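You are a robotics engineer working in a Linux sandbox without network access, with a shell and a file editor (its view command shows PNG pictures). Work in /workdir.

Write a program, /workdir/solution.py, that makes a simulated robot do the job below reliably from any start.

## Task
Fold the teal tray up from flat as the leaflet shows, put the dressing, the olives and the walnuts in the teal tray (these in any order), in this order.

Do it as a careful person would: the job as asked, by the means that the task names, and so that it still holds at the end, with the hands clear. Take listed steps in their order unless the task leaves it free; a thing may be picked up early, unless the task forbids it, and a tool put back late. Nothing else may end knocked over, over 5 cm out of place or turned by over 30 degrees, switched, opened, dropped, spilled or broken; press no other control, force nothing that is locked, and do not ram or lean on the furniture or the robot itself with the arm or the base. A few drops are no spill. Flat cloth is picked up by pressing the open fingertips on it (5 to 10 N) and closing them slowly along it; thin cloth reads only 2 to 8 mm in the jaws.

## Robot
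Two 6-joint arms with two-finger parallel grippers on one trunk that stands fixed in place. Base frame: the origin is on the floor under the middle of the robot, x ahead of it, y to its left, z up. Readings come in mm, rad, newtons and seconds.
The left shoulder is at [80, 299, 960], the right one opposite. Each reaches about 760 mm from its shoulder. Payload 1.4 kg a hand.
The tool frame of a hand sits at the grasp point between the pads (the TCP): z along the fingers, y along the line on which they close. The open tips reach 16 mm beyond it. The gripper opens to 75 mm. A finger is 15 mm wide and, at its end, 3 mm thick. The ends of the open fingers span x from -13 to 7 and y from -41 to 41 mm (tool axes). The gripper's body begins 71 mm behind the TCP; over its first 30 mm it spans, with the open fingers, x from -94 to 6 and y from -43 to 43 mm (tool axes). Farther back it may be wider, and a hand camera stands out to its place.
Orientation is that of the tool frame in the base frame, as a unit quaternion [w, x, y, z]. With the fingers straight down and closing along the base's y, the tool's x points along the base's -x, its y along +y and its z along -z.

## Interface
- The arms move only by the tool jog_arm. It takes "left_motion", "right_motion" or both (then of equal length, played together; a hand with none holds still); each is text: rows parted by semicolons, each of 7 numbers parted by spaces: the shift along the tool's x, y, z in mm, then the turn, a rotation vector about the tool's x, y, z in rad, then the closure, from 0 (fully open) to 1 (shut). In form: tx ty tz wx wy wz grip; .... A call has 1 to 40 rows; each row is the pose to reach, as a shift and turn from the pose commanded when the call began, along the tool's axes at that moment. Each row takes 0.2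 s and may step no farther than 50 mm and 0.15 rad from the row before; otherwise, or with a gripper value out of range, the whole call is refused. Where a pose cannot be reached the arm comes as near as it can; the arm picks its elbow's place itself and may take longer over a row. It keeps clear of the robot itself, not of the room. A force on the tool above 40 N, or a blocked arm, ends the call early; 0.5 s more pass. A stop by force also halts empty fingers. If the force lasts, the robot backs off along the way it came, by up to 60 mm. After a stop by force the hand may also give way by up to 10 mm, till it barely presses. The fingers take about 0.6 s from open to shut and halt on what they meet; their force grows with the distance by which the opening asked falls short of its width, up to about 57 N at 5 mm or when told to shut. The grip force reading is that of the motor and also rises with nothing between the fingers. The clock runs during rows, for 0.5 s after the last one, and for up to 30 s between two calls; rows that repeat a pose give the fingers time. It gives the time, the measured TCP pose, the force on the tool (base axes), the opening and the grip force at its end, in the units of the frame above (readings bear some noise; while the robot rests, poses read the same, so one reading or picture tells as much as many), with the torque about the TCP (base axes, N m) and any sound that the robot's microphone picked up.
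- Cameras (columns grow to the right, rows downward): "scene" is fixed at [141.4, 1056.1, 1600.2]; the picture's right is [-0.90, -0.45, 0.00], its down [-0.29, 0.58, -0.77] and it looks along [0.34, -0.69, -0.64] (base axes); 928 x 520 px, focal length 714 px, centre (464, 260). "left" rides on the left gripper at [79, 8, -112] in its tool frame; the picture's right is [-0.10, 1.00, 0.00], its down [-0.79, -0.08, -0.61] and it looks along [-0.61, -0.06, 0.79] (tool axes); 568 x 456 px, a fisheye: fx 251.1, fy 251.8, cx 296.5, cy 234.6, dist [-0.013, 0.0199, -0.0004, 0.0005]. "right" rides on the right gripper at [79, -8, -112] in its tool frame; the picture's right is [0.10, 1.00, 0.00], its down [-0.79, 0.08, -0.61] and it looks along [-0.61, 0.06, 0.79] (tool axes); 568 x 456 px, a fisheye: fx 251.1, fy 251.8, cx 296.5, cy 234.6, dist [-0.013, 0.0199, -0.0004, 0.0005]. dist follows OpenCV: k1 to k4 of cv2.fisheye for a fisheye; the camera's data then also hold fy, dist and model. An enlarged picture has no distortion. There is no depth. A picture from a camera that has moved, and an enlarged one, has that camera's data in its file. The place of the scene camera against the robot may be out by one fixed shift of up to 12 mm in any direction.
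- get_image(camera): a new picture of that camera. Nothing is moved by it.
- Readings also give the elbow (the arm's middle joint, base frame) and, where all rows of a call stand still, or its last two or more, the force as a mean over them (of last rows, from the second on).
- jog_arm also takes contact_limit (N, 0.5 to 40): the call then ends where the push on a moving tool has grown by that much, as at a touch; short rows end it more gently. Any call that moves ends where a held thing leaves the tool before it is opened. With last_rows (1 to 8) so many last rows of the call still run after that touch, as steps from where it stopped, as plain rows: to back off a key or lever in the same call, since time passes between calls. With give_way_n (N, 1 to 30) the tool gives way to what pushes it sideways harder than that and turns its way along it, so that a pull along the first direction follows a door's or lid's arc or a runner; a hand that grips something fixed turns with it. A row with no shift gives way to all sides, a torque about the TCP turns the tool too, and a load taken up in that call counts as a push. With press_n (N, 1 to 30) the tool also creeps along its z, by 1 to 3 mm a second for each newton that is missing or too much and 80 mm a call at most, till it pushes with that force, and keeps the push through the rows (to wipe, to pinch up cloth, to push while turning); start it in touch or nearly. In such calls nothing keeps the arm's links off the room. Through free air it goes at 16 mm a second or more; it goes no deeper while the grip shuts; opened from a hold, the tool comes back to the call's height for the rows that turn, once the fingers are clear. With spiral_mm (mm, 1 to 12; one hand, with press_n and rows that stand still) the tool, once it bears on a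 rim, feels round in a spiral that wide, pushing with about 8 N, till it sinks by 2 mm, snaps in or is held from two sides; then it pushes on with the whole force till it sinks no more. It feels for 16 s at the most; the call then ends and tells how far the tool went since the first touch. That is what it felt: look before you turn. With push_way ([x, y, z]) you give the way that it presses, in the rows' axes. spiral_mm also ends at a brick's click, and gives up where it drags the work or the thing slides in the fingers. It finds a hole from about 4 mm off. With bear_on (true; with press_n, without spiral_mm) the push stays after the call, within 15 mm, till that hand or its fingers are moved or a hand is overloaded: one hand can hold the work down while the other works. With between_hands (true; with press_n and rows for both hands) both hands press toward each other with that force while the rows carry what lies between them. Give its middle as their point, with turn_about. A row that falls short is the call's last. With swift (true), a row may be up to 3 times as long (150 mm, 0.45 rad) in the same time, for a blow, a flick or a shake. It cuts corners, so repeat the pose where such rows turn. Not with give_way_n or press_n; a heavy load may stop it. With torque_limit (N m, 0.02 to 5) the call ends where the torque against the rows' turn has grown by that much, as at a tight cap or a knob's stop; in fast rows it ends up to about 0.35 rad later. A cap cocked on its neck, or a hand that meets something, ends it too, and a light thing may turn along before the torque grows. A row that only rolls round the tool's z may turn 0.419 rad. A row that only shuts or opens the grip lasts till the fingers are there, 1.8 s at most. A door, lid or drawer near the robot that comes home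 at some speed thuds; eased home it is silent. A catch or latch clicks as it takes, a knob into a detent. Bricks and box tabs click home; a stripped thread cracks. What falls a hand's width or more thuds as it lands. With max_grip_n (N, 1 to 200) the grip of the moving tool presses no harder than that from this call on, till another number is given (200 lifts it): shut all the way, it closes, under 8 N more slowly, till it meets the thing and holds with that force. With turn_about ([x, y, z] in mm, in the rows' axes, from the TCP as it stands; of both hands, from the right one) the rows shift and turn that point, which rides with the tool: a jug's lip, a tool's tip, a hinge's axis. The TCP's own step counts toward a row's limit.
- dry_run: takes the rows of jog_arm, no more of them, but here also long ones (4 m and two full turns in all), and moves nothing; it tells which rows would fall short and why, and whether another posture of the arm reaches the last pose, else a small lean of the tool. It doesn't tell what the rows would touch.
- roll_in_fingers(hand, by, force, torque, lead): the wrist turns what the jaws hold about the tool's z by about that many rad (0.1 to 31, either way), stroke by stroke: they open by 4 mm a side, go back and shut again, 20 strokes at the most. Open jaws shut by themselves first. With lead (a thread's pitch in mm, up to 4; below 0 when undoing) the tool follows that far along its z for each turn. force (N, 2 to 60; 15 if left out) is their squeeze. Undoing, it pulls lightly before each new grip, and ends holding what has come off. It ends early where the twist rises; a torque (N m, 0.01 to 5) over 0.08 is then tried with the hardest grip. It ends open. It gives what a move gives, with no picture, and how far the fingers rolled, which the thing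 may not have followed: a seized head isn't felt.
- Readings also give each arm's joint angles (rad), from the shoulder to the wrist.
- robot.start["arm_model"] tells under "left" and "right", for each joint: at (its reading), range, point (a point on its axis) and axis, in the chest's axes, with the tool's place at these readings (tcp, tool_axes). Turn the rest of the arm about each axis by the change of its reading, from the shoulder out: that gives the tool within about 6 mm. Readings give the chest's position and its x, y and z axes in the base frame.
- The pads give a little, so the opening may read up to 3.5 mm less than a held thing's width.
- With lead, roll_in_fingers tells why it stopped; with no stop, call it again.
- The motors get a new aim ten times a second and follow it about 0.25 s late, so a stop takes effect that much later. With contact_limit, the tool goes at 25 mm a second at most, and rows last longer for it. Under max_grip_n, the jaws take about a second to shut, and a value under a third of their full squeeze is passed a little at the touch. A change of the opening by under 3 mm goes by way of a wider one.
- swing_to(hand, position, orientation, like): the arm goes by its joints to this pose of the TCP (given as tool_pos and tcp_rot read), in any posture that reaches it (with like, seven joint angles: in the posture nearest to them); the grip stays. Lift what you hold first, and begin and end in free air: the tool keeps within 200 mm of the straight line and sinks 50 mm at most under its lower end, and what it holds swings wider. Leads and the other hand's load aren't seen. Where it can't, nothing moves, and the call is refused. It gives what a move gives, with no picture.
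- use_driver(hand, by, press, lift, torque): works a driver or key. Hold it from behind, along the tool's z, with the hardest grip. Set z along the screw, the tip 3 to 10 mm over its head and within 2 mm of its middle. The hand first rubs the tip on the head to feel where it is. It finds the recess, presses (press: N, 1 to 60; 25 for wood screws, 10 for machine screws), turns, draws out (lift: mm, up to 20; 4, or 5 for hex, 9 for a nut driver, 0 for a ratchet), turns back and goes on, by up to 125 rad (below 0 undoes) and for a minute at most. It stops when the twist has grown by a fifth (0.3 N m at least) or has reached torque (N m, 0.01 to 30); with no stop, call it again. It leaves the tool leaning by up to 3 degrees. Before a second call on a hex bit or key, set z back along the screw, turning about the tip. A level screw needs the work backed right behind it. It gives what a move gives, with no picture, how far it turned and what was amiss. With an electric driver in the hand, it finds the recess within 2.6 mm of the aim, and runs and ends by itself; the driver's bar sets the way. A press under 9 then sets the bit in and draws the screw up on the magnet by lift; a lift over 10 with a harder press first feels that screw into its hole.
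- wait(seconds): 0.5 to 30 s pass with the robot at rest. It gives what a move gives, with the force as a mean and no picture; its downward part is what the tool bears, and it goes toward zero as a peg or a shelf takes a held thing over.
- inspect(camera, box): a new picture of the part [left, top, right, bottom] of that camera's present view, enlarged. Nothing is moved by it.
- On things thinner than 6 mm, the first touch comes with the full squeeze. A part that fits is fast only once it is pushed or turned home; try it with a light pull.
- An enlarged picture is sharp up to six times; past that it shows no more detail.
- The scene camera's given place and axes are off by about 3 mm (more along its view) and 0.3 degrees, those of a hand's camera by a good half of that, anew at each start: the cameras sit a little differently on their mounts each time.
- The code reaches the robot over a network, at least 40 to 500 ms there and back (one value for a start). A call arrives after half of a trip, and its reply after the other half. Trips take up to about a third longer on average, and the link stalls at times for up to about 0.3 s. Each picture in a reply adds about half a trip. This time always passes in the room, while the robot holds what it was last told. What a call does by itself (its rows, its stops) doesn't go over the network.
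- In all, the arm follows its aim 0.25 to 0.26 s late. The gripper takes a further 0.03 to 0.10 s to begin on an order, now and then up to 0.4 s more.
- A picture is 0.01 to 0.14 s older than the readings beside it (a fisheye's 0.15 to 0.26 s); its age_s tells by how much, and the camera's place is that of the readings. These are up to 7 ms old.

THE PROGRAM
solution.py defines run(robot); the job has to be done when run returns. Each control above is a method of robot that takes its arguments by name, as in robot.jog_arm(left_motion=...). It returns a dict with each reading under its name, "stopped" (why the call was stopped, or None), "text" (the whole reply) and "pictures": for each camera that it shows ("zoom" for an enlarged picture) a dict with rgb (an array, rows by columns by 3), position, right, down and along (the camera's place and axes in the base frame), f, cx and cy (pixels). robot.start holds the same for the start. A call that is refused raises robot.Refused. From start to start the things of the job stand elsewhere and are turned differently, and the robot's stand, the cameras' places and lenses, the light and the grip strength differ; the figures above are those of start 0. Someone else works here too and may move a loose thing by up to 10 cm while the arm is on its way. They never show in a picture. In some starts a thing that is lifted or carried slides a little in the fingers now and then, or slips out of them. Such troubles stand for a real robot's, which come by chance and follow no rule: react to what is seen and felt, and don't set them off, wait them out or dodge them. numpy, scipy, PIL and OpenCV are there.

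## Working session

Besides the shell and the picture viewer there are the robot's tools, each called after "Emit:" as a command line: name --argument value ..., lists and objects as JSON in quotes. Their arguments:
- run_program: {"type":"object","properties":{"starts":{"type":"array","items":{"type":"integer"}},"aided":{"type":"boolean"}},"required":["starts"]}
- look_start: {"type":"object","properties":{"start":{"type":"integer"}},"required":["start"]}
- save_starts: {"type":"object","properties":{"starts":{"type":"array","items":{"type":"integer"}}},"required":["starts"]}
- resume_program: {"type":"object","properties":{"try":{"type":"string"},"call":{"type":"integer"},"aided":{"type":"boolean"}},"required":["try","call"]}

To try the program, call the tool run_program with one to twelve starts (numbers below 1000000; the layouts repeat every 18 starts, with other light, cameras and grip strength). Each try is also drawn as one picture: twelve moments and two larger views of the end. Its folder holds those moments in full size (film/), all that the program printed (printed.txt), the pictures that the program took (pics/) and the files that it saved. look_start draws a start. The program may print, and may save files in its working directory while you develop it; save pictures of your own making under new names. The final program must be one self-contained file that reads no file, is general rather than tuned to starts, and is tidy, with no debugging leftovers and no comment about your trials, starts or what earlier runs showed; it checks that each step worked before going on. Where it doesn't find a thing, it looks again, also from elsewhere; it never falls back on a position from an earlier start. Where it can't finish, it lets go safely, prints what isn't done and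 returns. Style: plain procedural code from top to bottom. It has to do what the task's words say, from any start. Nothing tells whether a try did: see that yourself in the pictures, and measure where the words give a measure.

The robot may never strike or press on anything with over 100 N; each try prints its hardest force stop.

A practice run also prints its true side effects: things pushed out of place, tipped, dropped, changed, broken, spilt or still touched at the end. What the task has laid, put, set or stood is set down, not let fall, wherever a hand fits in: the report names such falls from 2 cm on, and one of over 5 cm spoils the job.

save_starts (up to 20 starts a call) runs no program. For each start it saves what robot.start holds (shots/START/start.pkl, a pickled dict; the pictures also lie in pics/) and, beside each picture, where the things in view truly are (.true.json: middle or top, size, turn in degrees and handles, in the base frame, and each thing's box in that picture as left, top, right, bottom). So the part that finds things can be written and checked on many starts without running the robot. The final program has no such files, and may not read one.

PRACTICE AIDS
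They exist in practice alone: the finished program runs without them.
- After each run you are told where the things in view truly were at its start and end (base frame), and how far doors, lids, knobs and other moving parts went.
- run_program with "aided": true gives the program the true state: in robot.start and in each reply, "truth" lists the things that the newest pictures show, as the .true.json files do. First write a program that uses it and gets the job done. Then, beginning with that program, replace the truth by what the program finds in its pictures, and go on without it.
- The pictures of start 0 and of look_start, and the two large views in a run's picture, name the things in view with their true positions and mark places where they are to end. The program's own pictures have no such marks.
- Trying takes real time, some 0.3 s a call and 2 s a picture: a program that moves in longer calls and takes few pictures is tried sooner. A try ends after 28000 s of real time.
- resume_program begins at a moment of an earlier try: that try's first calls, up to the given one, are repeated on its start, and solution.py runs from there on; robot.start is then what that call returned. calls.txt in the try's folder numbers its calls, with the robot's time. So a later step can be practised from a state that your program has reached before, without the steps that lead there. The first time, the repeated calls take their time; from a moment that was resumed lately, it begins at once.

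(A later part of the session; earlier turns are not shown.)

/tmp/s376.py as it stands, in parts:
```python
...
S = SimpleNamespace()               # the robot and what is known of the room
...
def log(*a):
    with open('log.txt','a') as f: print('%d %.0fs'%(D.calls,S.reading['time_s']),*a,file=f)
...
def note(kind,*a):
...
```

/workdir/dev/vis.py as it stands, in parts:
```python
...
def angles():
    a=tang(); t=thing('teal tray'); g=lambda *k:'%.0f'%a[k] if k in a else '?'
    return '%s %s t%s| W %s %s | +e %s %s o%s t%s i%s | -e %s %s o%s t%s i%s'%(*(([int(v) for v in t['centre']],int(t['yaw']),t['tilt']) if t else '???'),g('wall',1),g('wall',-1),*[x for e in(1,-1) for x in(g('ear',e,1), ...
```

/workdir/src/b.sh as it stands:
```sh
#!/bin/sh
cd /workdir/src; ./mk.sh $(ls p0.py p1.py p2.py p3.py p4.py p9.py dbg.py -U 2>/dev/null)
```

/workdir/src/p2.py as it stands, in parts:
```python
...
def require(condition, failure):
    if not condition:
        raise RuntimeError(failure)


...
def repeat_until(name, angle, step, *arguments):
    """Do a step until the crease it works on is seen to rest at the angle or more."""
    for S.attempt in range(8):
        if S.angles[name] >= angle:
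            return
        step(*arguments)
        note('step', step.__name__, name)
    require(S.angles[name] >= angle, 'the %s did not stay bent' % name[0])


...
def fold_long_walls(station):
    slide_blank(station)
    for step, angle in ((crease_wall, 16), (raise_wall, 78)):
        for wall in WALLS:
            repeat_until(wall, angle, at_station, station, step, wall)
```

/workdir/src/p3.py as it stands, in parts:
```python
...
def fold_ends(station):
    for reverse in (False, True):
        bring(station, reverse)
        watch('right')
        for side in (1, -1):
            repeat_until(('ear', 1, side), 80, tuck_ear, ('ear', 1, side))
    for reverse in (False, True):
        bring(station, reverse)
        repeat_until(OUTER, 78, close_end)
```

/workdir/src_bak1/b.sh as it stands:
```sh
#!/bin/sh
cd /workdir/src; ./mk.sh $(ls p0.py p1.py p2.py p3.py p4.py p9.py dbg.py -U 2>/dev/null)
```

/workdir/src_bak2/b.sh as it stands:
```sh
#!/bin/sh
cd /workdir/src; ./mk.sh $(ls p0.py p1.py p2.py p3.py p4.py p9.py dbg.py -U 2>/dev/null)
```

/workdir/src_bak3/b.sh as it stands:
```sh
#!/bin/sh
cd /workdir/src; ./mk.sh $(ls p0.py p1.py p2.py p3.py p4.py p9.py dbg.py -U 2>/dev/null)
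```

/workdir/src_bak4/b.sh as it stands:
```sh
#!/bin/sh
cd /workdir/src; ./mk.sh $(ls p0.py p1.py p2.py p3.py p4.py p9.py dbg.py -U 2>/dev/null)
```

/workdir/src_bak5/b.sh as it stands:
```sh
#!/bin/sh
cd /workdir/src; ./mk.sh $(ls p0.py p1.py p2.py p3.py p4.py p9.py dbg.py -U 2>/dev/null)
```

Emit:
resume_program --try "089_start202" --call 376 --aided true

```text
start 202: the program ran to its end; ended at 953 s after 122 calls; force stops 2, the hardest at 49 N; side effects: none; picture: runs/095_start202/film.png
truly, at the start (base frame, mm): teal tray middle [437.0, 168.0, 741.0], turned 117.0 degrees; dressing middle [339.0, -148.0, 796.0], turned 33.0 degrees; teal tray inside top [434.0, 166.0, 742.0], turned 117.0 degrees; olives middle [419.0, -155.0, 790.0], turned 41.0 degrees; walnuts middle [499.0, -162.0, 783.0], turned 49.0 degrees; teal tray back wall middle [377.0, 138.0, 741.0], turned to -0.0 degrees (shut 90.0, open 0.0); teal tray right back ear middle [324.0, 248.0, 741.0], turned to 0.0 degrees (shut 90.0, open 0.0); teal tray right outer wall middle [381.0, 281.0, 741.0], turned to 0.0 degrees (shut 90.0, open 0.0); teal tray right wall top middle [370.0, 302.0, 741.0], turned to -0.0 degrees (shut 90.0, open 0.0); teal tray front wall middle [497.0, 198.0, 741.0], turned to -0.0 degrees (shut 90.0, open 0.0); teal tray left back ear middle [434.0, 29.0, 741.0], turned to 0.0 degrees (shut 90.0, open 0.0); teal tray right inner wall middle [360.0, 323.0, 741.0], turned to -0.0 degrees (shut 90.0, open 0.0); teal tray right front ear middle [441.0, 307.0, 741.0], turned to 0.0 degrees (shut 90.0, open 0.0); teal tray left outer wall middle [494.0, 54.0, 741.0], turned to 0.0 degrees (shut 90.0, open 0.0); teal tray left wall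 top middle [505.0, 33.0, 741.0], turned to -0.0 degrees (shut 90.0, open 0.0); teal tray left front ear middle [551.0, 87.0, 741.0], turned to 0.0 degrees (shut 90.0, open 0.0)
truly, at the end (base frame, mm): teal tray middle [374.0, 116.0, 741.0], turned -106.0 degrees; dressing middle [339.0, -148.0, 796.0], turned 33.0 degrees; teal tray inside top [378.0, 114.0, 742.0], turned -106.0 degrees; olives middle [419.0, -155.0, 790.0], turned 41.0 degrees; walnuts middle [499.0, -162.0, 783.0], turned 49.0 degrees; teal tray left wall top middle [403.0, 215.0, 783.0], turned to 87.5 degrees (shut 90.0, open 0.0); teal tray left inner wall middle [402.0, 213.0, 763.0], turned to 91.8 degrees (shut 90.0, open 0.0); teal tray left outer wall middle [404.0, 217.0, 762.0], turned to 89.3 degrees (shut 90.0, open 0.0); teal tray left back ear middle [431.0, 207.0, 763.0], turned to 89.3 degrees (shut 90.0, open 0.0); teal tray right front ear middle [319.0, 22.0, 761.0], turned to 86.3 degrees (shut 90.0, open 0.0); teal tray right back ear middle [374.0, 2.0, 763.0], turned to 73.4 degrees (shut 90.0, open 0.0); teal tray front wall middle [330.0, 128.0, 762.0], turned to 88.9 degrees (shut 90.0, open 0.0); teal tray right outer wall middle [339.0, -7.0, 741.0], turned to 0.6 degrees (shut 90.0, open 0.0); teal tray back wall middle [421.0, 102.0, 762.0], turned to 82.3 degrees (shut 90.0, open 0.0); teal tray right wall top middle [333.0, -29.0, 742.0], turned to 0.4 degrees (shut 90.0, open 0.0); teal tray right inner wall middle [327.0, -51.0, 742.0], turned to -0.0 degrees (shut 90.0, open 0.0)
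truly, parts that move: teal tray back wall turns from 90 (shut) to 0 (open) degrees: -0 at the start, -0 to 89.3 on the way, 82.3 at the end; teal tray right back ear turns from 90 (shut) to 0 (open) degrees: 0 at the start, 0 to 73.5 on the way, 73.4 at the end; teal tray right outer wall turns from 90 (shut) to 0 (open) degrees: 0 at the start, -0.3 to 0.6 on the way, 0.6 at the end; teal tray right wall top turns from 90 (shut) to 0 (open) degrees: -0 at the start, -0 to 0.5 on the way, 0.4 at the end; teal tray front wall turns from 90 (shut) to 0 (open) degrees: -0 at the start, -0 to 92.2 on the way, 88.9 at the end; teal tray left back ear turns from 90 (shut) to 0 (open) degrees: 0 at the start, 0 to 142.4 on the way, 89.3 at the end; teal tray right inner wall turns from 90 (shut) to 0 (open) degrees: -0 at the start, -0 to -0 on the way, -0 at the end; teal tray right front ear turns from 90 (shut) to 0 (open) degrees: 0 at the start, 0 to 86.4 on the way, 86.3 at the end
```

```bash
cd /workdir; cat runs/095_start202/log.txt | cut -c1-200 | head -70
```

```text
378 711s    look l 224 0.95  d1 [70.  0. 84.] [ 0. -1.] w-=91/89 w+=88/87 o+=8/9 i+=54/27
378 711s STEP ('outer', 1) est W 91 88 |85 75 o8 t56 i54 |75 85 o0 t0 i0 TRUE (367 136 y80 t0) W 89 87 |87 74 o9 t75 i27 |74 86 o-0 t0 i?
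381 719s    look l 195 0.96  d6 [18. 54. 64.] [ 0. -1.] 
383 721s    look l 126 0.96  d4 [20. 45. 63.] [-1. -5.] 
385 725s    pinch l [15. 46. 13.] c [15. 47. 13.] F [-0.  0.  2.] g 1.2 
387 736s    tipped l [71. 44. 88.] c [71. 47. 87.] F [-1. -0.  0.] g 1.2 
392 748s    look l 199 0.96  d5 [73. -7. 89.] [-0. -5.] w-=90/89 w+=88/87 o+=16/23 i+=53/27
395 753s    look l 202 0.95  d7 [17. 54. 65.] [ 0. -1.] 
397 755s    look l 134 0.95  d4 [18. 46. 64.] [-1. -4.] 
399 757s    look l 138 0.95  d1 [23. 46. 66.] [-1. -4.] 
401 762s    pinch l [14. 47. 14.] c [15. 47. 13.] F [ 0. -0.  1.] g 1.2 
403 773s    tipped l [64. 46. 85.] c [64. 47. 84.] F [-1.  1.  0.] g 1.2 
408 785s    look l 205 0.96  d7 [75. -8. 90.] [-0. -4.] w-=90/89 w+=88/87 o+=15/22 i+=53/27
412 795s    look r 164 0.97  d2 [-73.  -1.  86.] [-0.  1.] 
414 797s    look r 149 0.96  d1 [-35.  47.  61.] [-0.  1.] 
416 801s    pinch r [-30.  46.  13.] c [-30.  47.  13.] F [-0. -0.  2.] g 1.2 
417 801s    look l 199 0.94  d16 [148.   1. 113.] [ 0. -1.] o+=11/12 i+=47/27
419 804s    look l 231 0.94  d5 [174.   5.  59.] [-2. -3.] o+=12/12 i+=50/27
422 814s   ! ['stopped in row 5 (left hand): the force on the tool passed its limit at 46 N (the readings are from after the stop); the commanded pose is now the mea']
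423 815s   ! ['stopped in row 6 (left hand): the force on the tool passed its limit at 49 N (the readings are from after the stop); the commanded pose is now the mea']
425 820s    roll l [122.  -6.  15.] c [93.  0. 13.] F [14.  1. 19.] g 24.0 
427 823s    shut l [116.  -6.   4.] c [104.   0.   6.] F [ 6. -0.  4.] g 0.0 
435 837s    look l 118 0.95  d33 [95. 21. 80.] [-0. -1.] w-=83/87 w+=89/87 o+=35/52 i+=35/26
435 837s STEP ('outer', 1) est W 83 89 |85 75 o35 t56 i35 |75 85 o0 t0 i0 TRUE (369 125 y76 t0) W 87 87 |87 84 o52 t75 i26 |73 86 o1 t0 i-0
439 845s    look r 168 0.97  d27 [-93.  13.  77.] [-0.  1.] 
441 847s    look r 143 0.96  d4 [-37.  41.  66.] [1. 1.] 
443 849s    look r 138 0.96  d1 [-37.  45.  62.] [2. 2.] 
445 853s    pinch r [-31.  46.  13.] c [-30.  46.  13.] F [-1.  1.  2.] g 1.2 
446 853s    look l 190 0.96  d21 [138.   0. 115.] [ 0. -1.] o+=33/51 i+=39/26
448 856s    look l 158 0.97  d8 [178.   5.  60.] [-2. -3.] o+=48/51 i+=42/26
454 870s    roll l [120.  -8.  19.] c [93.  0. 13.] F [11. -0. 13.] g 24.0 
456 873s    shut l [113.  -4.  11.] c [104.   0.  10.] F [5. 0. 0.] g 0.0 
464 887s    look l 147 0.97  d20 [69. 18. 81.] [-0. -2.] w-=75/74 w+=83/83 o+=60/59 i+=42/26
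464 887s STEP ('outer', 1) est W 75 83 |85 75 o60 t56 i42 |75 85 o0 t0 i0 TRUE (372 117 y75 t0) W 74 83 |87 103 o59 t63 i26 |73 86 o0 t0 i-0
468 895s    look r 162 0.97  d11 [-62.   9.  83.] [2. 2.] 
470 897s    look r 152 0.96  d1 [-34.  48.  63.] [-0.  1.] 
472 901s    pinch r [-31.  48.  13.] c [-30.  48.  13.] F [-1.  0.  0.] g 1.2 
473 901s    look l 175 0.96  d17 [148.   1. 110.] [ 1. -1.] o+=57/59 i+=36/26
475 904s    look l 160 0.97  d8 [168.   6.  73.] [-2. -4.] o+=58/59 i+=37/26
481 918s    roll l [98.  0. 14.] c [93.  0. 13.] F [ 1. -0.  1.] g 23.7 
483 923s    shut l [107.  -0.   3.] c [104.  -0.   1.] F [ 2.  2. -1.] g 5.7 
485 927s    seat l [106.   0.   0.] c [103.   0.  -7.] F [ 2.  3. 17.] g 6.3 
488 933s    again l [107.   1.  19.] c [103.   0.  19.] F [2. 2. 0.] g 6.0 
490 939s   ! ['heard: click']
490 939s    seat l [106.  -2.  -0.] c [103.   0.  -7.] F [ 1.  3. 19.] g 6.3 
498 953s    look l 182 0.96  d16 [70. 12. 87.] [-1. -4.] w-=84/82 w+=89/89 o+=88/89
498 953s STEP ('outer', 1) est W 84 89 |85 75 o88 t90 i90 |75 85 o0 t0 i0 TRUE (374 116 y74 t0) W 82 89 |89 89 o89 t88 i92 |73 86 o1 t0 i-0
```

```bash
cd /workdir/src; cat > /tmp/e.py <<'E'
def sub(f,a,b):
    s=open(f).read(); assert s.count(a)==1,(f,a,s.count(a)); open(f,'w').write(s.replace(a,b))
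sub('p2.py','''    """Do a step until the crease it works on is seen to rest at the angle or more."""
    for S.attempt in range(8):
        if S.angles[name] >= angle:
            return
        step(*arguments)
        note('step', step.__name__, name)
    require(S.angles[name] >= angle, 'the %s did not stay bent' % name[0])
''','''    """Do a step until its crease is seen to rest at the angle or more; each attempt asks a degree less."""
    for S.attempt in range(9):
        if S.angles[name] >= angle - S.attempt:
            return
        require(S.attempt < 8, 'the %s crease did not stay bent' % name[0])
        step(*arguments)
        note('step', step.__name__, name)
''')
sub('p3.py',"side), 80, tuck_ear","side), 83, tuck_ear")
sub('p2.py',"((crease_wall, 16), (raise_wall, 78))","((crease_wall, 17), (raise_wall, 79))")
E
python3 /tmp/e.py; ./b.sh; cd ..; grep -E ' look [lr] .* d([5-9][0-9]|1[0-9][0-9]) ' runs/0[78][0-9]_start*/log.txt | grep -v -E ':[0-9] [0-9]s' | cut -c1-150 | head -40; python3 - <<'E'
import glob,re
for f in sorted(glob.glob('/workdir/runs/0[78][0-9]_start*/log.txt')):
    last={}
    for l in open(f):
        m=re.search(r'jar (\w+) true \[ *(-?\d+)\. +(-?\d+)\.',l)
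        if m:
            n,p=m.group(1),(int(m.group(2)),int(m.group(3)))
            if n in last and abs(last[n][0]-p[0])+abs(last[n][1]-p[1])>8: print(f,n,last[n],p)
            last[n]=p
E
```

```text
runs/073_start14/log.txt:404 915s    look r 10 0.84 BAD d87 [154.  18. 118.] [2. 3.] 
runs/073_start14/log.txt:422 956s    look r 32 0.88 BAD d146 [156.   3. 129.] [1. 3.] 
runs/073_start17/log.txt:431 832s    look r 13 0.82 BAD d88 [148.  15. 145.] [-3.  5.] 
runs/073_start6/log.txt:393 757s    look r 16 0.80 BAD d90 [162.   1. 141.] [-0.  3.] 
runs/073_start6/log.txt:410 790s    look r 17 0.87 BAD d150 [158.  -3. 125.] [-1.  4.] 
runs/076_start1/log.txt:32 53s    look l 161 0.97  d51 [-15. -53. 101.] [1. 1.] 
runs/076_start17/log.txt:25 38s    look r 42 0.83 BAD d88 [-109.   43.   20.] [-3.  5.] 
runs/076_start17/log.txt:29 43s    look r 14 0.69 BAD d191 [-220.  -10.  -52.] [-3.  5.] 
runs/076_start17/log.txt:31 46s    look r 28 0.87 BAD d181 [-132. -152.  -28.] [-3.  5.] 
runs/076_start17/log.txt:63 82s    look l 163 0.97  d52 [ 49.   5. 107.] [-0. -2.] 
runs/076_start17/log.txt:77 103s    look r 15 0.43 BAD d197 [  9. -72. -66.] [-2.  5.] 
runs/076_start17/log.txt:79 105s    look r 34 0.84 BAD d159 [-139. -146.    1.] [-2.  5.] 
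runs/078_start1/log.txt:445 884s    look r 13 0.85 BAD d90 [163.   3. 118.] [-2.  4.] 
runs/078_start17/log.txt:411 792s    look r 9 0.76 BAD d78 [147.  26. 147.] [-3.  5.] 
runs/078_start3/log.txt:374 837s    look r 17 0.80 BAD d93 [166.   4. 113.] [-2.  2.] 
runs/078_start3/log.txt:391 874s    look r 32 0.88 BAD d147 [154.   5. 128.] [-3.  2.] 
runs/078_start4/log.txt:468 1043s    look l 173 0.94  d52 [123.  -7.  88.] [ 1. -5.] w-=81/82 w+=91/92 o+=13/1
runs/078_start7/log.txt:396 821s    look r 56 0.65  d145 [ 75.   3. 162.] [-1.  1.] 
runs/078_start9/log.txt:378 762s    look r 50 0.92  d124 [ 61.   1. 158.] [-1.  2.] 
runs/085_start108/log.txt:112 177s    look l 97 0.98  d56 [ 52. -86.  84.] [ 1. -1.] w-=31/31 w+=20/24 e+-=-5/0
runs/085_start113/log.txt:14 20s    look l 169 0.97  d56 [-54.  18. 112.] [ 1. -3.] 
/workdir/runs/080_start12/log.txt walnuts (310, -154) (316, -150)
/workdir/runs/080_start12/log.txt walnuts (316, -150) (324, -139)
/workdir/runs/089_start199/log.txt walnuts (309, -225) (331, -239)
/workdir/runs/089_start211/log.txt dressing (511, -84) (503, -74)
```

```bash
cd /workdir; for d in 080_start12 089_start199 089_start211; do echo == $d; grep -e ' jar ' -e ' grip ' -e ' mark [dow]' -e survey runs/$d/log.txt | cut -c1-190; done
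```

```text
== 080_start12
3 4s survey {'dressing': array([ 6.,  2., -7.]), 'olives': array([ 4., -0., -5.]), 'walnuts': array([ 2., -2., -5.])}
387 800s survey {'dressing': array([  1.,   9., -15.]), 'olives': array([  2.,   8., -17.]), 'walnuts': array([ -1.,   6., -12.])}
387 800s mark walnuts (363 147 y75 t0) W 91 91 |90 90 o89 t93 i86 |89 89 o89 t91 i88
389 803s    jar walnuts true [ 306. -159.  814.] seen-prior [ 2. -5.  2.] seen-true [  2.   1. -10.]
391 806s    jar walnuts true [ 306. -159.  814.] seen-prior [-2.  1.  3.] seen-true [-0.  2. -7.]
394 813s   grip walnuts tcp [ 273. -174.  817.] c [ 283. -170.  808.] F [-0.  1. -0.] g 0.0 ([307.0, -157.0, 783.0], 0, array([-308.,  -25.,   43.]))
394 813s   grip walnuts tcp [ 273. -174.  817.] c [ 283. -170.  808.] F [-0.  1. -0.] g 0.0 ([307.0, -157.0, 783.0], 0, array([-308.,  -25.,   43.]))
400 824s survey {'dressing': array([  1.,  10., -15.]), 'olives': array([  4.,  10., -19.]), 'walnuts': array([  4.,  11., -22.])}
400 824s mark walnuts (363 147 y75 t0) W 91 91 |90 90 o89 t93 i86 |89 89 o89 t91 i88
403 828s    jar walnuts true [ 307. -157.  814.] seen-prior [-3. -9. 12.] seen-true [  1.   2. -10.]
405 831s    jar walnuts true [ 307. -157.  814.] seen-prior [-0.  1.  3.] seen-true [ 1.  3. -7.]
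407 837s   grip walnuts tcp [ 277. -174.  816.] c [ 285. -170.  809.] F [ 1. -0.  0.] g 0.0 ([310.0, -154.0, 783.0], 0, array([-304.,  -27.,   43.]))
407 837s   grip walnuts tcp [ 277. -174.  816.] c [ 285. -170.  809.] F [ 1. -0.  0.] g 0.0 ([310.0, -154.0, 783.0], 0, array([-304.,  -27.,   43.]))
411 844s survey {'dressing': array([  2.,   9., -14.]), 'olives': array([  4.,   9., -17.]), 'walnuts': array([  1.,   8., -14.])}
411 844s mark walnuts (363 147 y75 t0) W 91 91 |90 90 o89 t93 i86 |89 89 o89 t91 i88
414 849s    jar walnuts true [ 310. -154.  814.] seen-prior [-1. -8.  6.] seen-true [-1.  1. -8.]
416 851s    jar walnuts true [ 310. -154.  814.] seen-prior [2. 3. 0.] seen-true [ 2.  3. -8.]
418 857s   grip walnuts tcp [ 283. -168.  813.] c [ 288. -166.  809.] F [-1. -0.  1.] g 0.0 ([316.0, -150.0, 783.0], 0, array([-299.,  -31.,   43.]))
418 857s   grip walnuts tcp [ 283. -168.  813.] c [ 288. -166.  809.] F [-1. -0.  1.] g 0.0 ([316.0, -150.0, 783.0], 0, array([-299.,  -31.,   43.]))
422 864s survey {'dressing': array([ -1.,   9., -13.]), 'olives': array([  3.,   9., -16.]), 'walnuts': array([  2.,   9., -18.])}
422 864s mark walnuts (363 147 y75 t0) W 91 91 |90 90 o89 t93 i86 |89 89 o89 t91 i88
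424 868s    jar walnuts true [ 316. -150.  814.] seen-prior [-1. -7.  8.] seen-true [ 2.  2. -9.]
426 870s    jar walnuts true [ 316. -150.  814.] seen-prior [ 1. -0.  1.] seen-true [ 3.  2. -8.]
428 877s   grip walnuts tcp [ 291. -161.  810.] c [ 294. -160.  810.] F [ 0. -0. -1.] g 0.0 ([324.0, -139.0, 783.0], 0, array([-286.,  -36.,   43.]))
428 877s   grip walnuts tcp [ 291. -161.  810.] c [ 294. -160.  810.] F [ 0. -0. -1.] g 0.0 ([324.0, -139.0, 783.0], 0, array([-286.,  -36.,   43.]))
432 884s survey {'dressing': array([ -1.,   9., -13.]), 'olives': array([  2.,   8., -16.]), 'walnuts': array([  0.,   8., -14.])}
432 884s mark walnuts (363 147 y75 t0) W 91 91 |90 90 o89 t93 i86 |89 89 o89 t91 i88
434 887s    jar walnuts true [ 324. -139.  814.] seen-prior [ 1. -4.  4.] seen-true [  2.   3. -10.]
436 889s    jar walnuts true [ 324. -139.  814.] seen-prior [ 0. -2.  2.] seen-true [ 2.  1. -7.]
438 895s   grip walnuts tcp [ 328. -136.  784.] c [ 328. -137.  784.] F [ 0. -0. -1.] g 46.8 ([324.0, -138.0, 783.0], 0, array([-285.,  -36.,   43.]))
440 901s   grip walnuts tcp [335.  70. 892.] c [338.  70. 891.] F [-1.  0.  0.] g 46.8 ([332.0, 67.0, 889.0], 0, array([-85.,   9., 149.]))
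443 909s   grip walnuts tcp [376. 202. 777.] c [376. 202. 777.] F [-1. -4.  4.] g 46.8 ([373.0, 200.0, 773.0], 1, array([53.,  5., 33.]))
447 918s survey {'dressing': array([  4.,  10., -16.]), 'olives': array([  6.,   9., -19.]), 'walnuts': array([-5., -2.,  2.])}
447 918s mark olives (364 148 y75 t0) W 91 91 |90 90 o89 t93 i86 |89 89 o89 t91 i88
449 921s    jar olives true [ 385. -169.  828.] seen-prior [-4. -7.  9.] seen-true [  2.   2. -10.]
451 924s    jar olives true [ 385. -169.  828.] seen-prior [ 0. -0.  2.] seen-true [ 2.  2. -8.]
453 929s   grip olives tcp [ 390. -167.  797.] c [ 389. -166.  797.] F [ 1. -1.  0.] g 46.8 ([385.0, -169.0, 790.0], 0, array([-301., -102.,   50.]))
455 936s   grip olives tcp [341.  86. 904.] c [343.  85. 905.] F [ 0. -0. -0.] g 46.8 ([338.0, 83.0, 894.0], 1, array([-70.,   8., 154.]))
458 942s   grip olives tcp [364. 141. 790.] c [364. 141. 790.] F [-0. -1.  4.] g 46.8 ([360.0, 139.0, 780.0], 1, array([-10.,   2.,  40.]))
462 951s survey {'dressing': array([  3.,   9., -14.]), 'olives': array([-4.,  5., -3.])}
462 951s mark dressing (364 148 y75 t0) W 91 91 |90 90 o89 t93 i86 |89 89 o89 t91 i88
464 954s    jar dressing true [ 464. -181.  840.] seen-prior [ 1. -8.  2.] seen-true [  4.   1. -12.]
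466 956s    jar dressing true [ 464. -181.  840.] seen-prior [0. 1. 3.] seen-true [ 4.  2. -9.]
468 962s   grip dressing tcp [ 469. -180.  809.] c [ 470. -178.  809.] F [-1.  0.  3.] g 47.1 ([464.0, -181.0, 796.0], 0, array([-292., -182.,   56.]))
470 969s   grip dressing tcp [340.  84. 916.] c [343.  86. 917.] F [ 0. -0. -2.] g 47.1 ([337.0, 82.0, 900.0], 1, array([-71.,   9., 160.]))
473 975s   grip dressing tcp [347.  84. 802.] c [347.  84. 802.] F [1. 0. 1.] g 47.1 ([343.0, 83.0, 786.0], 1, array([-68.,   3.,  46.]))
477 983s survey {'dressing': array([ -8.,  -1., -15.])}
== 089_start199
3 3s survey {'dressing': array([ -8., -11.,  -3.]), 'olives': array([-7., -6., -3.]), 'walnuts': array([-5., -0., -9.])}
379 717s survey {'dressing': array([ 0., -1., -8.]), 'olives': array([  4.,   3., -11.]), 'walnuts': array([  6.,   9., -16.])}
379 717s mark walnuts (351 135 y76 t0) W 90 90 |89 89 o89 t88 i91 |89 89 o89 t89 i90
381 721s    jar walnuts true [ 309. -225.  814.] seen-prior [ -6. -18.  18.] seen-true [ 0. -9.  1.]
383 723s    jar walnuts true [ 309. -225.  814.] seen-prior [1. 0. 1.] seen-true [ 1. -9.  2.]
385 728s   grip walnuts tcp [ 309. -232.  793.] c [ 311. -232.  794.] F [-0. -0.  0.] g 46.8 ([313.0, -227.0, 783.0], 0, array([-360.,  -51.,   43.]))
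386 731s   grip walnuts tcp [ 312. -233.  916.] c [ 312. -233.  916.] F [1. 0. 0.] g 4.3 ([331.0, -239.0, 783.0], 0, array([-368.,  -71.,   43.]))
386 731s   grip walnuts tcp [ 312. -233.  916.] c [ 312. -233.  916.] F [1. 0. 0.] g 4.3 ([331.0, -239.0, 783.0], 0, array([-368.,  -71.,   43.]))
390 738s survey {'dressing': array([-2.,  2., -9.]), 'olives': array([-1.,  6., -8.]), 'walnuts': array([  1.,  10., -13.])}
390 738s mark walnuts (351 135 y76 t0) W 90 90 |89 89 o89 t88 i91 |89 89 o89 t89 i90
392 742s    jar walnuts true [ 331. -239.  814.] seen-prior [  1. -17.  12.] seen-true [ 2. -7. -1.]
394 744s    jar walnuts true [ 331. -239.  814.] seen-prior [-1.  1.  4.] seen-true [ 1. -6.  3.]
396 749s   grip walnuts tcp [ 333. -246.  794.] c [ 333. -244.  794.] F [-2.  0. -0.] g 47.2 ([337.0, -243.0, 783.0], 0, array([-370.,  -78.,   43.]))
398 756s   grip walnuts tcp [320.  70. 906.] c [320.  71. 905.] F [-1. -2. -1.] g 47.2 ([330.0, 61.0, 891.0], 2, array([-77.,   2., 151.]))
401 763s   grip walnuts tcp [364. 202. 790.] c [364. 202. 790.] F [-3. -5.  7.] g 47.2 ([376.0, 192.0, 773.0], 2, array([ 61., -10.,  33.]))
405 771s survey {'dressing': array([ 8., -1., -7.]), 'olives': array([ 11.,   3., -11.]), 'walnuts': array([31., -8.,  7.])}
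405 771s mark olives (354 134 y75 t0) W 90 90 |89 89 o89 t88 i91 |89 89 o89 t89 i90
407 774s    jar olives true [ 384. -244.  828.] seen-prior [-9. -9. 14.] seen-true [ 2. -6.  3.]
409 776s    jar olives true [ 384. -244.  828.] seen-prior [1. 1. 1.] seen-true [ 3. -5.  5.]
411 781s   grip olives tcp [ 388. -247.  808.] c [ 388. -248.  810.] F [-1.  0. -0.] g 47.2 ([387.0, -249.0, 790.0], 0, array([-361., -131.,   50.]))
413 788s   grip olives tcp [326.  76. 916.] c [326.  77. 917.] F [ 0. -2. -2.] g 47.2 ([335.0, 63.0, 894.0], 1, array([-73.,  -0., 154.]))
416 794s   grip olives tcp [345. 144. 801.] c [345. 144. 801.] F [-3. -5.  6.] g 46.8 ([354.0, 130.0, 781.0], 2, array([-4., -1., 41.]))
420 802s survey {'dressing': array([ 9., -4., -5.]), 'olives': array([31.,  0.,  1.])}
420 802s mark dressing (354 134 y75 t0) W 90 90 |89 89 o89 t88 i91 |89 89 o89 t89 i90
422 805s    jar dressing true [ 462. -272.  840.] seen-prior [-5. -2.  8.] seen-true [ 4. -5.  3.]
424 807s    jar dressing true [ 462. -272.  840.] seen-prior [3. 2. 1.] seen-true [ 7. -3.  4.]
426 812s   grip dressing tcp [ 469. -277.  820.] c [ 470. -275.  821.] F [0. 0. 1.] g 47.2 ([462.0, -277.0, 796.0], 0, array([-369., -211.,   56.]))
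428 819s   grip dressing tcp [327.  76. 927.] c [326.  78. 928.] F [-2. -2. -2.] g 47.2 ([334.0, 59.0, 900.0], 1, array([-78.,  -0., 160.]))
431 825s   grip dressing tcp [326.  88. 812.] c [326.  88. 812.] F [ 0. -1.  6.] g 47.2 ([333.0, 70.0, 786.0], 1, array([-67.,   4.,  46.]))
435 832s survey {'dressing': array([ 31.,   9., -10.])}
== 089_start211
3 4s survey {'dressing': array([ 2., -3.,  1.]), 'olives': array([ 3., -4., -4.]), 'walnuts': array([ 5., -6., -8.])}
394 743s survey {'dressing': array([ 0.,  1., -3.]), 'olives': array([  6.,   3., -12.]), 'walnuts': array([-0.,  2., -9.])}
394 743s mark walnuts (356 152 y76 t0) W 91 90 |89 89 o89 t88 i91 |89 89 o89 t88 i90
396 746s    jar walnuts true [ 487. -242.  814.] seen-prior [ 6. -4.  6.] seen-true [ 5. -1. -2.]
398 748s    jar walnuts true [ 487. -242.  814.] seen-prior [-1.  1.  2.] seen-true [ 4. -0. -0.]
400 753s   grip walnuts tcp [ 494. -241.  792.] c [ 492. -242.  791.] F [-1.  1.  0.] g 46.6 ([487.0, -244.0, 783.0], 0, array([-353., -223.,   43.]))
402 760s   grip walnuts tcp [331.  71. 898.] c [330.  71. 899.] F [-0. -2. -2.] g 46.6 ([331.0, 59.0, 886.0], 1, array([-96.,   2., 146.]))
405 767s   grip walnuts tcp [367. 216. 786.] c [367. 216. 786.] F [-1. -2.  5.] g 46.6 ([370.0, 204.0, 773.0], 1, array([54., -1., 33.]))
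409 776s survey {'dressing': array([-6., -1., -1.]), 'olives': array([  1.,   2., -12.]), 'walnuts': array([ 4., -4.,  5.])}
409 776s mark olives (356 152 y76 t0) W 91 90 |89 89 o89 t88 i91 |89 89 o89 t88 i90
411 779s    jar olives true [ 499. -163.  828.] seen-prior [ 4. -0.  9.] seen-true [ 5.  1. -3.]
413 781s    jar olives true [ 499. -163.  828.] seen-prior [-1.  1.  2.] seen-true [ 4.  2. -1.]
415 786s   grip olives tcp [ 504. -160.  804.] c [ 504. -160.  804.] F [3. 0. 1.] g 46.9 ([499.0, -164.0, 790.0], 0, array([-272., -215.,   50.]))
417 792s   grip olives tcp [336.  89. 910.] c [335.  90. 911.] F [ 1.  1. -1.] g 46.9 ([337.0, 80.0, 894.0], 1, array([-74.,   1., 154.]))
420 799s   grip olives tcp [350. 158. 797.] c [350. 158. 797.] F [ 1. -0.  4.] g 46.9 ([352.0, 148.0, 780.0], 1, array([-5.,  3., 40.]))
424 807s survey {'dressing': array([-2., -1., -1.]), 'olives': array([ 6., -7.,  6.])}
424 807s mark dressing (356 152 y76 t0) W 91 90 |89 89 o89 t88 i91 |89 89 o89 t88 i90
426 810s    jar dressing true [511. -84. 840.] seen-prior [ 4.  6. -0.] seen-true [ 2.  5. -1.]
428 812s    jar dressing true [511. -84. 840.] seen-prior [-3. -0.  3.] seen-true [-1.  4.  2.]
430 817s   grip dressing tcp [512. -79. 817.] c [511. -79. 819.] F [1. 1. 2.] g 47.1 ([511.0, -84.0, 796.0], 0, array([-191., -207.,   56.]))
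431 820s   grip dressing tcp [512. -79. 933.] c [512. -79. 933.] F [-0. -1.  0.] g 10.5 ([503.0, -74.0, 796.0], 0, array([-184., -197.,   56.]))
431 820s   grip dressing tcp [512. -79. 933.] c [512. -79. 933.] F [-0. -1.  0.] g 10.5 ([503.0, -74.0, 796.0], 0, array([-184., -197.,   56.]))
435 827s survey {'dressing': array([10.,  2., -8.])}
435 827s mark dressing (356 152 y76 t0) W 91 90 |89 89 o89 t88 i91 |89 89 o89 t88 i90
437 830s    jar dressing true [503. -74. 840.] seen-prior [-6.  4.  6.] seen-true [ 4.  6. -2.]
439 832s    jar dressing true [503. -74. 840.] seen-prior [-2. -0.  3.] seen-true [2. 6. 1.]
441 837s   grip dressing tcp [506. -66. 818.] c [506. -67. 818.] F [1. 1. 1.] g 46.9 ([502.0, -73.0, 796.0], 0, array([-183., -196.,   56.]))
443 842s   grip dressing tcp [332.  87. 922.] c [335.  90. 923.] F [-2. -3. -2.] g 46.9 ([333.0, 78.0, 899.0], 1, array([-77.,   4., 159.]))
446 848s   grip dressing tcp [338.  99. 809.] c [338.  99. 809.] F [-2. -3.  5.] g 46.9 ([339.0, 88.0, 786.0], 1, array([-66.,   1.,  46.]))
450 856s survey {'dressing': array([ 7.,  0., -0.])}
```

```bash
cd /workdir; grep -A3 -E '^38[56] ' runs/089_start199/log.txt | cut -c1-250 | head; sed -n '383,388p' runs/089_start199/calls.txt;  grep -A2 -E '^43[01] ' runs/089_start211/log.txt | cut -c1-250 | head -5; sed -n '429,433p' runs/089_start211/calls.txt; ls runs/089_start199/; cat runs/089_start199/printed.txt; grep -h '  !' runs/0[78]*/log.txt | sed -E 's/^[0-9]+ [0-9]+s//; s/[0-9]+/N/g' | sort | uniq -c | sort -rn | head -20 | cut -c1-220
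```

```text
385 728s   grip walnuts tcp [ 309. -232.  793.] c [ 311. -232.  794.] F [-0. -0.  0.] g 46.8 ([313.0, -227.0, 783.0], 0, array([-360.,  -51.,   43.]))
386 731s   ! ['stopped in row 10 (right hand): the held thing left the tool; the commanded pose is now the measured one']
386 731s   grip walnuts tcp [ 312. -233.  916.] c [ 312. -233.  916.] F [1. 0. 0.] g 4.3 ([331.0, -239.0, 783.0], 0, array([-368.,  -71.,   43.]))
386 731s   grip walnuts tcp [ 312. -233.  916.] c [ 312. -233.  916.] F [1. 0. 0.] g 4.3 ([331.0, -239.0, 783.0], 0, array([-368.,  -71.,   43.]))
390 738s    look r 306 0.88  d29 [-331.  -65.  284.] [-3.  3.] 
390 738s survey {'dressing': array([-2.,  2., -9.]), 'olives': array([-1.,  6., -8.]), 'walnuts': array([  1.,  10., -13.])}
390 738s mark walnuts (351 135 y76 t0) W 90 90 |89 89 o89 t88 i91 |89 89 o89 t89 i90
383 722.7 s get_image
384 725.1 s jog_arm
385 727.7 s jog_arm
386 730.6 s jog_arm
387 732.5 s jog_arm
388 734.7 s jog_arm
430 817s   grip dressing tcp [512. -79. 817.] c [511. -79. 819.] F [1. 1. 2.] g 47.1 ([511.0, -84.0, 796.0], 0, array([-191., -207.,   56.]))
431 820s   ! ['stopped in row 9 (right hand): the held thing left the tool; the commanded pose is now the measured one']
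431 820s   grip dressing tcp [512. -79. 933.] c [512. -79. 933.] F [-0. -1.  0.] g 10.5 ([503.0, -74.0, 796.0], 0, array([-184., -197.,   56.]))
431 820s   grip dressing tcp [512. -79. 933.] c [512. -79. 933.] F [-0. -1.  0.] g 10.5 ([503.0, -74.0, 796.0], 0, array([-184., -197.,   56.]))
435 827s    look r 266 0.62  d12 [-347.  -60.  291.] [-1.  1.] 
429 814.6 s jog_arm
430 817.2 s jog_arm
431 819.7 s jog_arm
432 821.5 s jog_arm
433 824.0 s jog_arm
calls.txt
film
film.png
log.txt
looks.pkl
pics
printed.txt
solution.py
state_109.pkl
state_110.pkl
state_124.pkl
state_14.pkl
state_156.pkl
state_180.pkl
state_181.pkl
state_195.pkl
state_224.pkl
state_248.pkl
state_249.pkl
state_265.pkl
state_302.pkl
state_303.pkl
state_31.pkl
state_317.pkl
state_340.pkl
state_374.pkl
state_379.pkl
state_390.pkl
state_405.pkl
state_420.pkl
state_5.pkl
state_53.pkl
state_73.pkl
state_91.pkl
     71    ! ['heard: click']
     54    ! ["right hand out of reach, approached as far as the arm can: row N (row N: the arm would meet the robot's body; short by N.N mm and N.N rad)"]
     50    ! ['right hand out of reach, approached as far as the arm can: row N (row N: joint N at its end (N is at the shoulder); short by N.N mm and N.N rad)']
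     33    ! ["left hand out of reach, approached as far as the arm can: row N (row N: the arm would meet the robot's body; short by N.N mm and N.N rad)"]
     14    ! ['stopped in row N (left hand): the force on the tool passed its limit at N N (the readings are from after the stop); the commanded pose is now the mea']
     12    ! ['right hand out of reach, approached as far as the arm can: row N (row N: joint N, N at its end (N is at the shoulder); short by N.N mm and N.N rad)']
     11    ! ['left hand out of reach, approached as far as the arm can: row N (row N: the arm would meet the other arm; short by N.N mm and N.N rad)']
      8    ! ['stopped in row N (left hand): the force on the tool passed its limit at N N (the readings are from after the stop); the commanded pose is now the me']
      8    ! ["right hand out of reach, approached as far as the arm can: row N (row N: the arm can't take that pose from this posture; short by N.N mm and N.N rad)"]
      6    ! ["right hand out of reach, approached as far as the arm can: row N (row N: the arm can't take that pose from this posture; short by N.N mm and N.N rad"]
      5    ! ['stopped in row N (right hand): the arm was blocked; the commanded pose is now the measured one']
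      5    ! ["stopped in row N (left hand): the force on the tool passed its limit at N N (the readings are from after the stop) (hand on the robot's body); the co"]
      4    ! ['stopped in row N (right hand): the held thing left the tool; the commanded pose is now the measured one']
      3    ! ['stopped in row N (right hand): the force on the tool passed its limit at N N (the readings are from after the stop); the commanded pose is now the me']
      3    ! ["right hand out of reach, approached as far as the arm can: row N (row N: the arm can't take that pose from this posture; short by N.N mm and N.N ra"]
      2    ! ['right hand out of reach, approached as far as the arm can: row N (row N: the arm is stretched; short by N.N mm and N.N rad)']
      2    ! ["right hand out of reach, approached as far as the arm can: row N (row N: the arm can't take that pose from this posture; short by N.N mm and N.N ra", 'stopped in row N (right hand): the arm was blocked; th
      1    ! ['heard: click', 'stopped in row N (left hand): the force on the tool passed its limit at N N (the readings are from after the stop); the commanded pose is now the me']
      1    ! ["right hand out of reach, approached as far as the arm can: row N (row N: the arm can't take that pose from this posture; short by N.N mm and N.N rad)", 'stopped in row N (right hand): the force on the tool
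      1    ! ["right hand out of reach, approached as far as the arm can: row N (row N: the arm can't take that pose from this posture; short by N.N mm and N.N rad", 'stopped in row N (right hand): the force on the tool 
```

```bash
cd /workdir; python3 - <<'E'
import glob,re,pickle,numpy as np
n=0
for f in sorted(glob.glob('/workdir/runs/0[78][0-9]_start*/log.txt')):
    for l in open(f):
        m=re.search(r'jar (\w+) true .* seen-prior (None|\[.*?\])',l)
        if m:
            n+=1
            if m.group(2)=='None' or np.linalg.norm([float(x) for x in m.group(2)[1:-1].split()])>30: print(f[14:],l[:150].rstrip())
        m=re.search(r' look [lr] (\d+) (\S+)  d(\d+)',l)
        if m and 35<int(m.group(3))<=50 and f>'/workdir/runs/080': print(f[14:],l[:100].rstrip())
print(n)
E
```

```text
073_start17/log.txt 438 842s    jar olives true [ 597. -301.  828.] seen-prior None seen-true None
073_start17/log.txt 448 854s    jar olives true [ 597. -301.  828.] seen-prior None seen-true None
073_start17/log.txt 458 867s    jar olives true [ 597. -301.  828.] seen-prior None seen-true None
073_start17/log.txt 468 880s    jar olives true [ 597. -301.  828.] seen-prior None seen-true None
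073_start17/log.txt 478 893s    jar olives true [ 597. -301.  828.] seen-prior None seen-true None
073_start17/log.txt 488 906s    jar olives true [ 597. -301.  828.] seen-prior None seen-true None
073_start17/log.txt 498 918s    jar olives true [ 597. -301.  828.] seen-prior None seen-true None
073_start17/log.txt 508 931s    jar olives true [ 597. -301.  828.] seen-prior None seen-true None
073_start17/log.txt 518 944s    jar olives true [ 597. -301.  828.] seen-prior None seen-true None
080_start11/log.txt 14 26s    look l 228 0.96  d38 [-39.   3. 111.] [0. 3.]
084_start10/log.txt 406 796s    jar walnuts true [ 474. -336.  814.] seen-prior None seen-true None
085_start108/log.txt 14 22s    look l 242 0.97  d40 [-38.  21. 105.] [1. 0.]
085_start108/log.txt 450 851s    look r 242 0.91  d38 [-376.  -14.  286.] [1. 2.]
085_start108/log.txt 490 932s    look r 169 0.63  d41 [-380.  -17.  283.] [2. 4.]
085_start110/log.txt 356 713s    jar olives true [ 667. -209.  828.] seen-prior [ 21. -22.   8.] seen-true [ 7.  2. -2.]
085_start110/log.txt 388 785s    jar dressing true [ 659. -130.  840.] seen-prior [ 17. -21.  16.] seen-true [ 7.  4. -1.]
085_start122/log.txt 15 24s    look l 199 0.98  d37 [ 37.   1. 107.] [-0. -2.]
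085_start125/log.txt 3 5s    look r 239 0.93  d41 [-50. 257. 296.] [0. 0.]
085_start125/log.txt 5 8s    look r 210 0.94  d45 [-65. 273. 297.] [0. 0.]
085_start125/log.txt 405 870s    jar dressing true [ 527. -262.  840.] seen-prior [  8. -16.  26.] seen-true [9. 4. 6.]
085_start125/log.txt 426 918s    jar olives true [ 597. -301.  828.] seen-prior [ 24. -21.  17.] seen-true [9. 0. 4.]
087_start113/log.txt 66 97s    look l 183 0.97  d38 [ -5. -17.  96.] [ 1. -3.]
089_start122/log.txt 15 23s    look l 214 0.97  d37 [ 37.   1. 108.] [-0. -2.]
089_start199/log.txt 3 3s    look r 239 0.92  d37 [-191.  224.  294.] [0. 0.]
089_start201/log.txt 14 22s    look l 233 0.97  d44 [-37.  32. 106.] [ 1. -2.]
089_start205/log.txt 429 879s    jar walnuts true [ 518. -231.  814.] seen-prior None seen-true None
089_start208/log.txt 362 707s    jar dressing true [ 318. -372.  840.] seen-prior [ -6. -21.  23.] seen-true [  3. -10.   1.]
089_start208/log.txt 377 740s    jar olives true [ 396. -354.  828.] seen-prior [ -8. -20.  27.] seen-true [-3. -4.  6.]
089_start209/log.txt 14 22s    look l 240 0.97  d47 [-47.  -0. 106.] [0. 3.]
259
```

```bash
cd /workdir/src; ./b.sh
```

```text
(no output)
```

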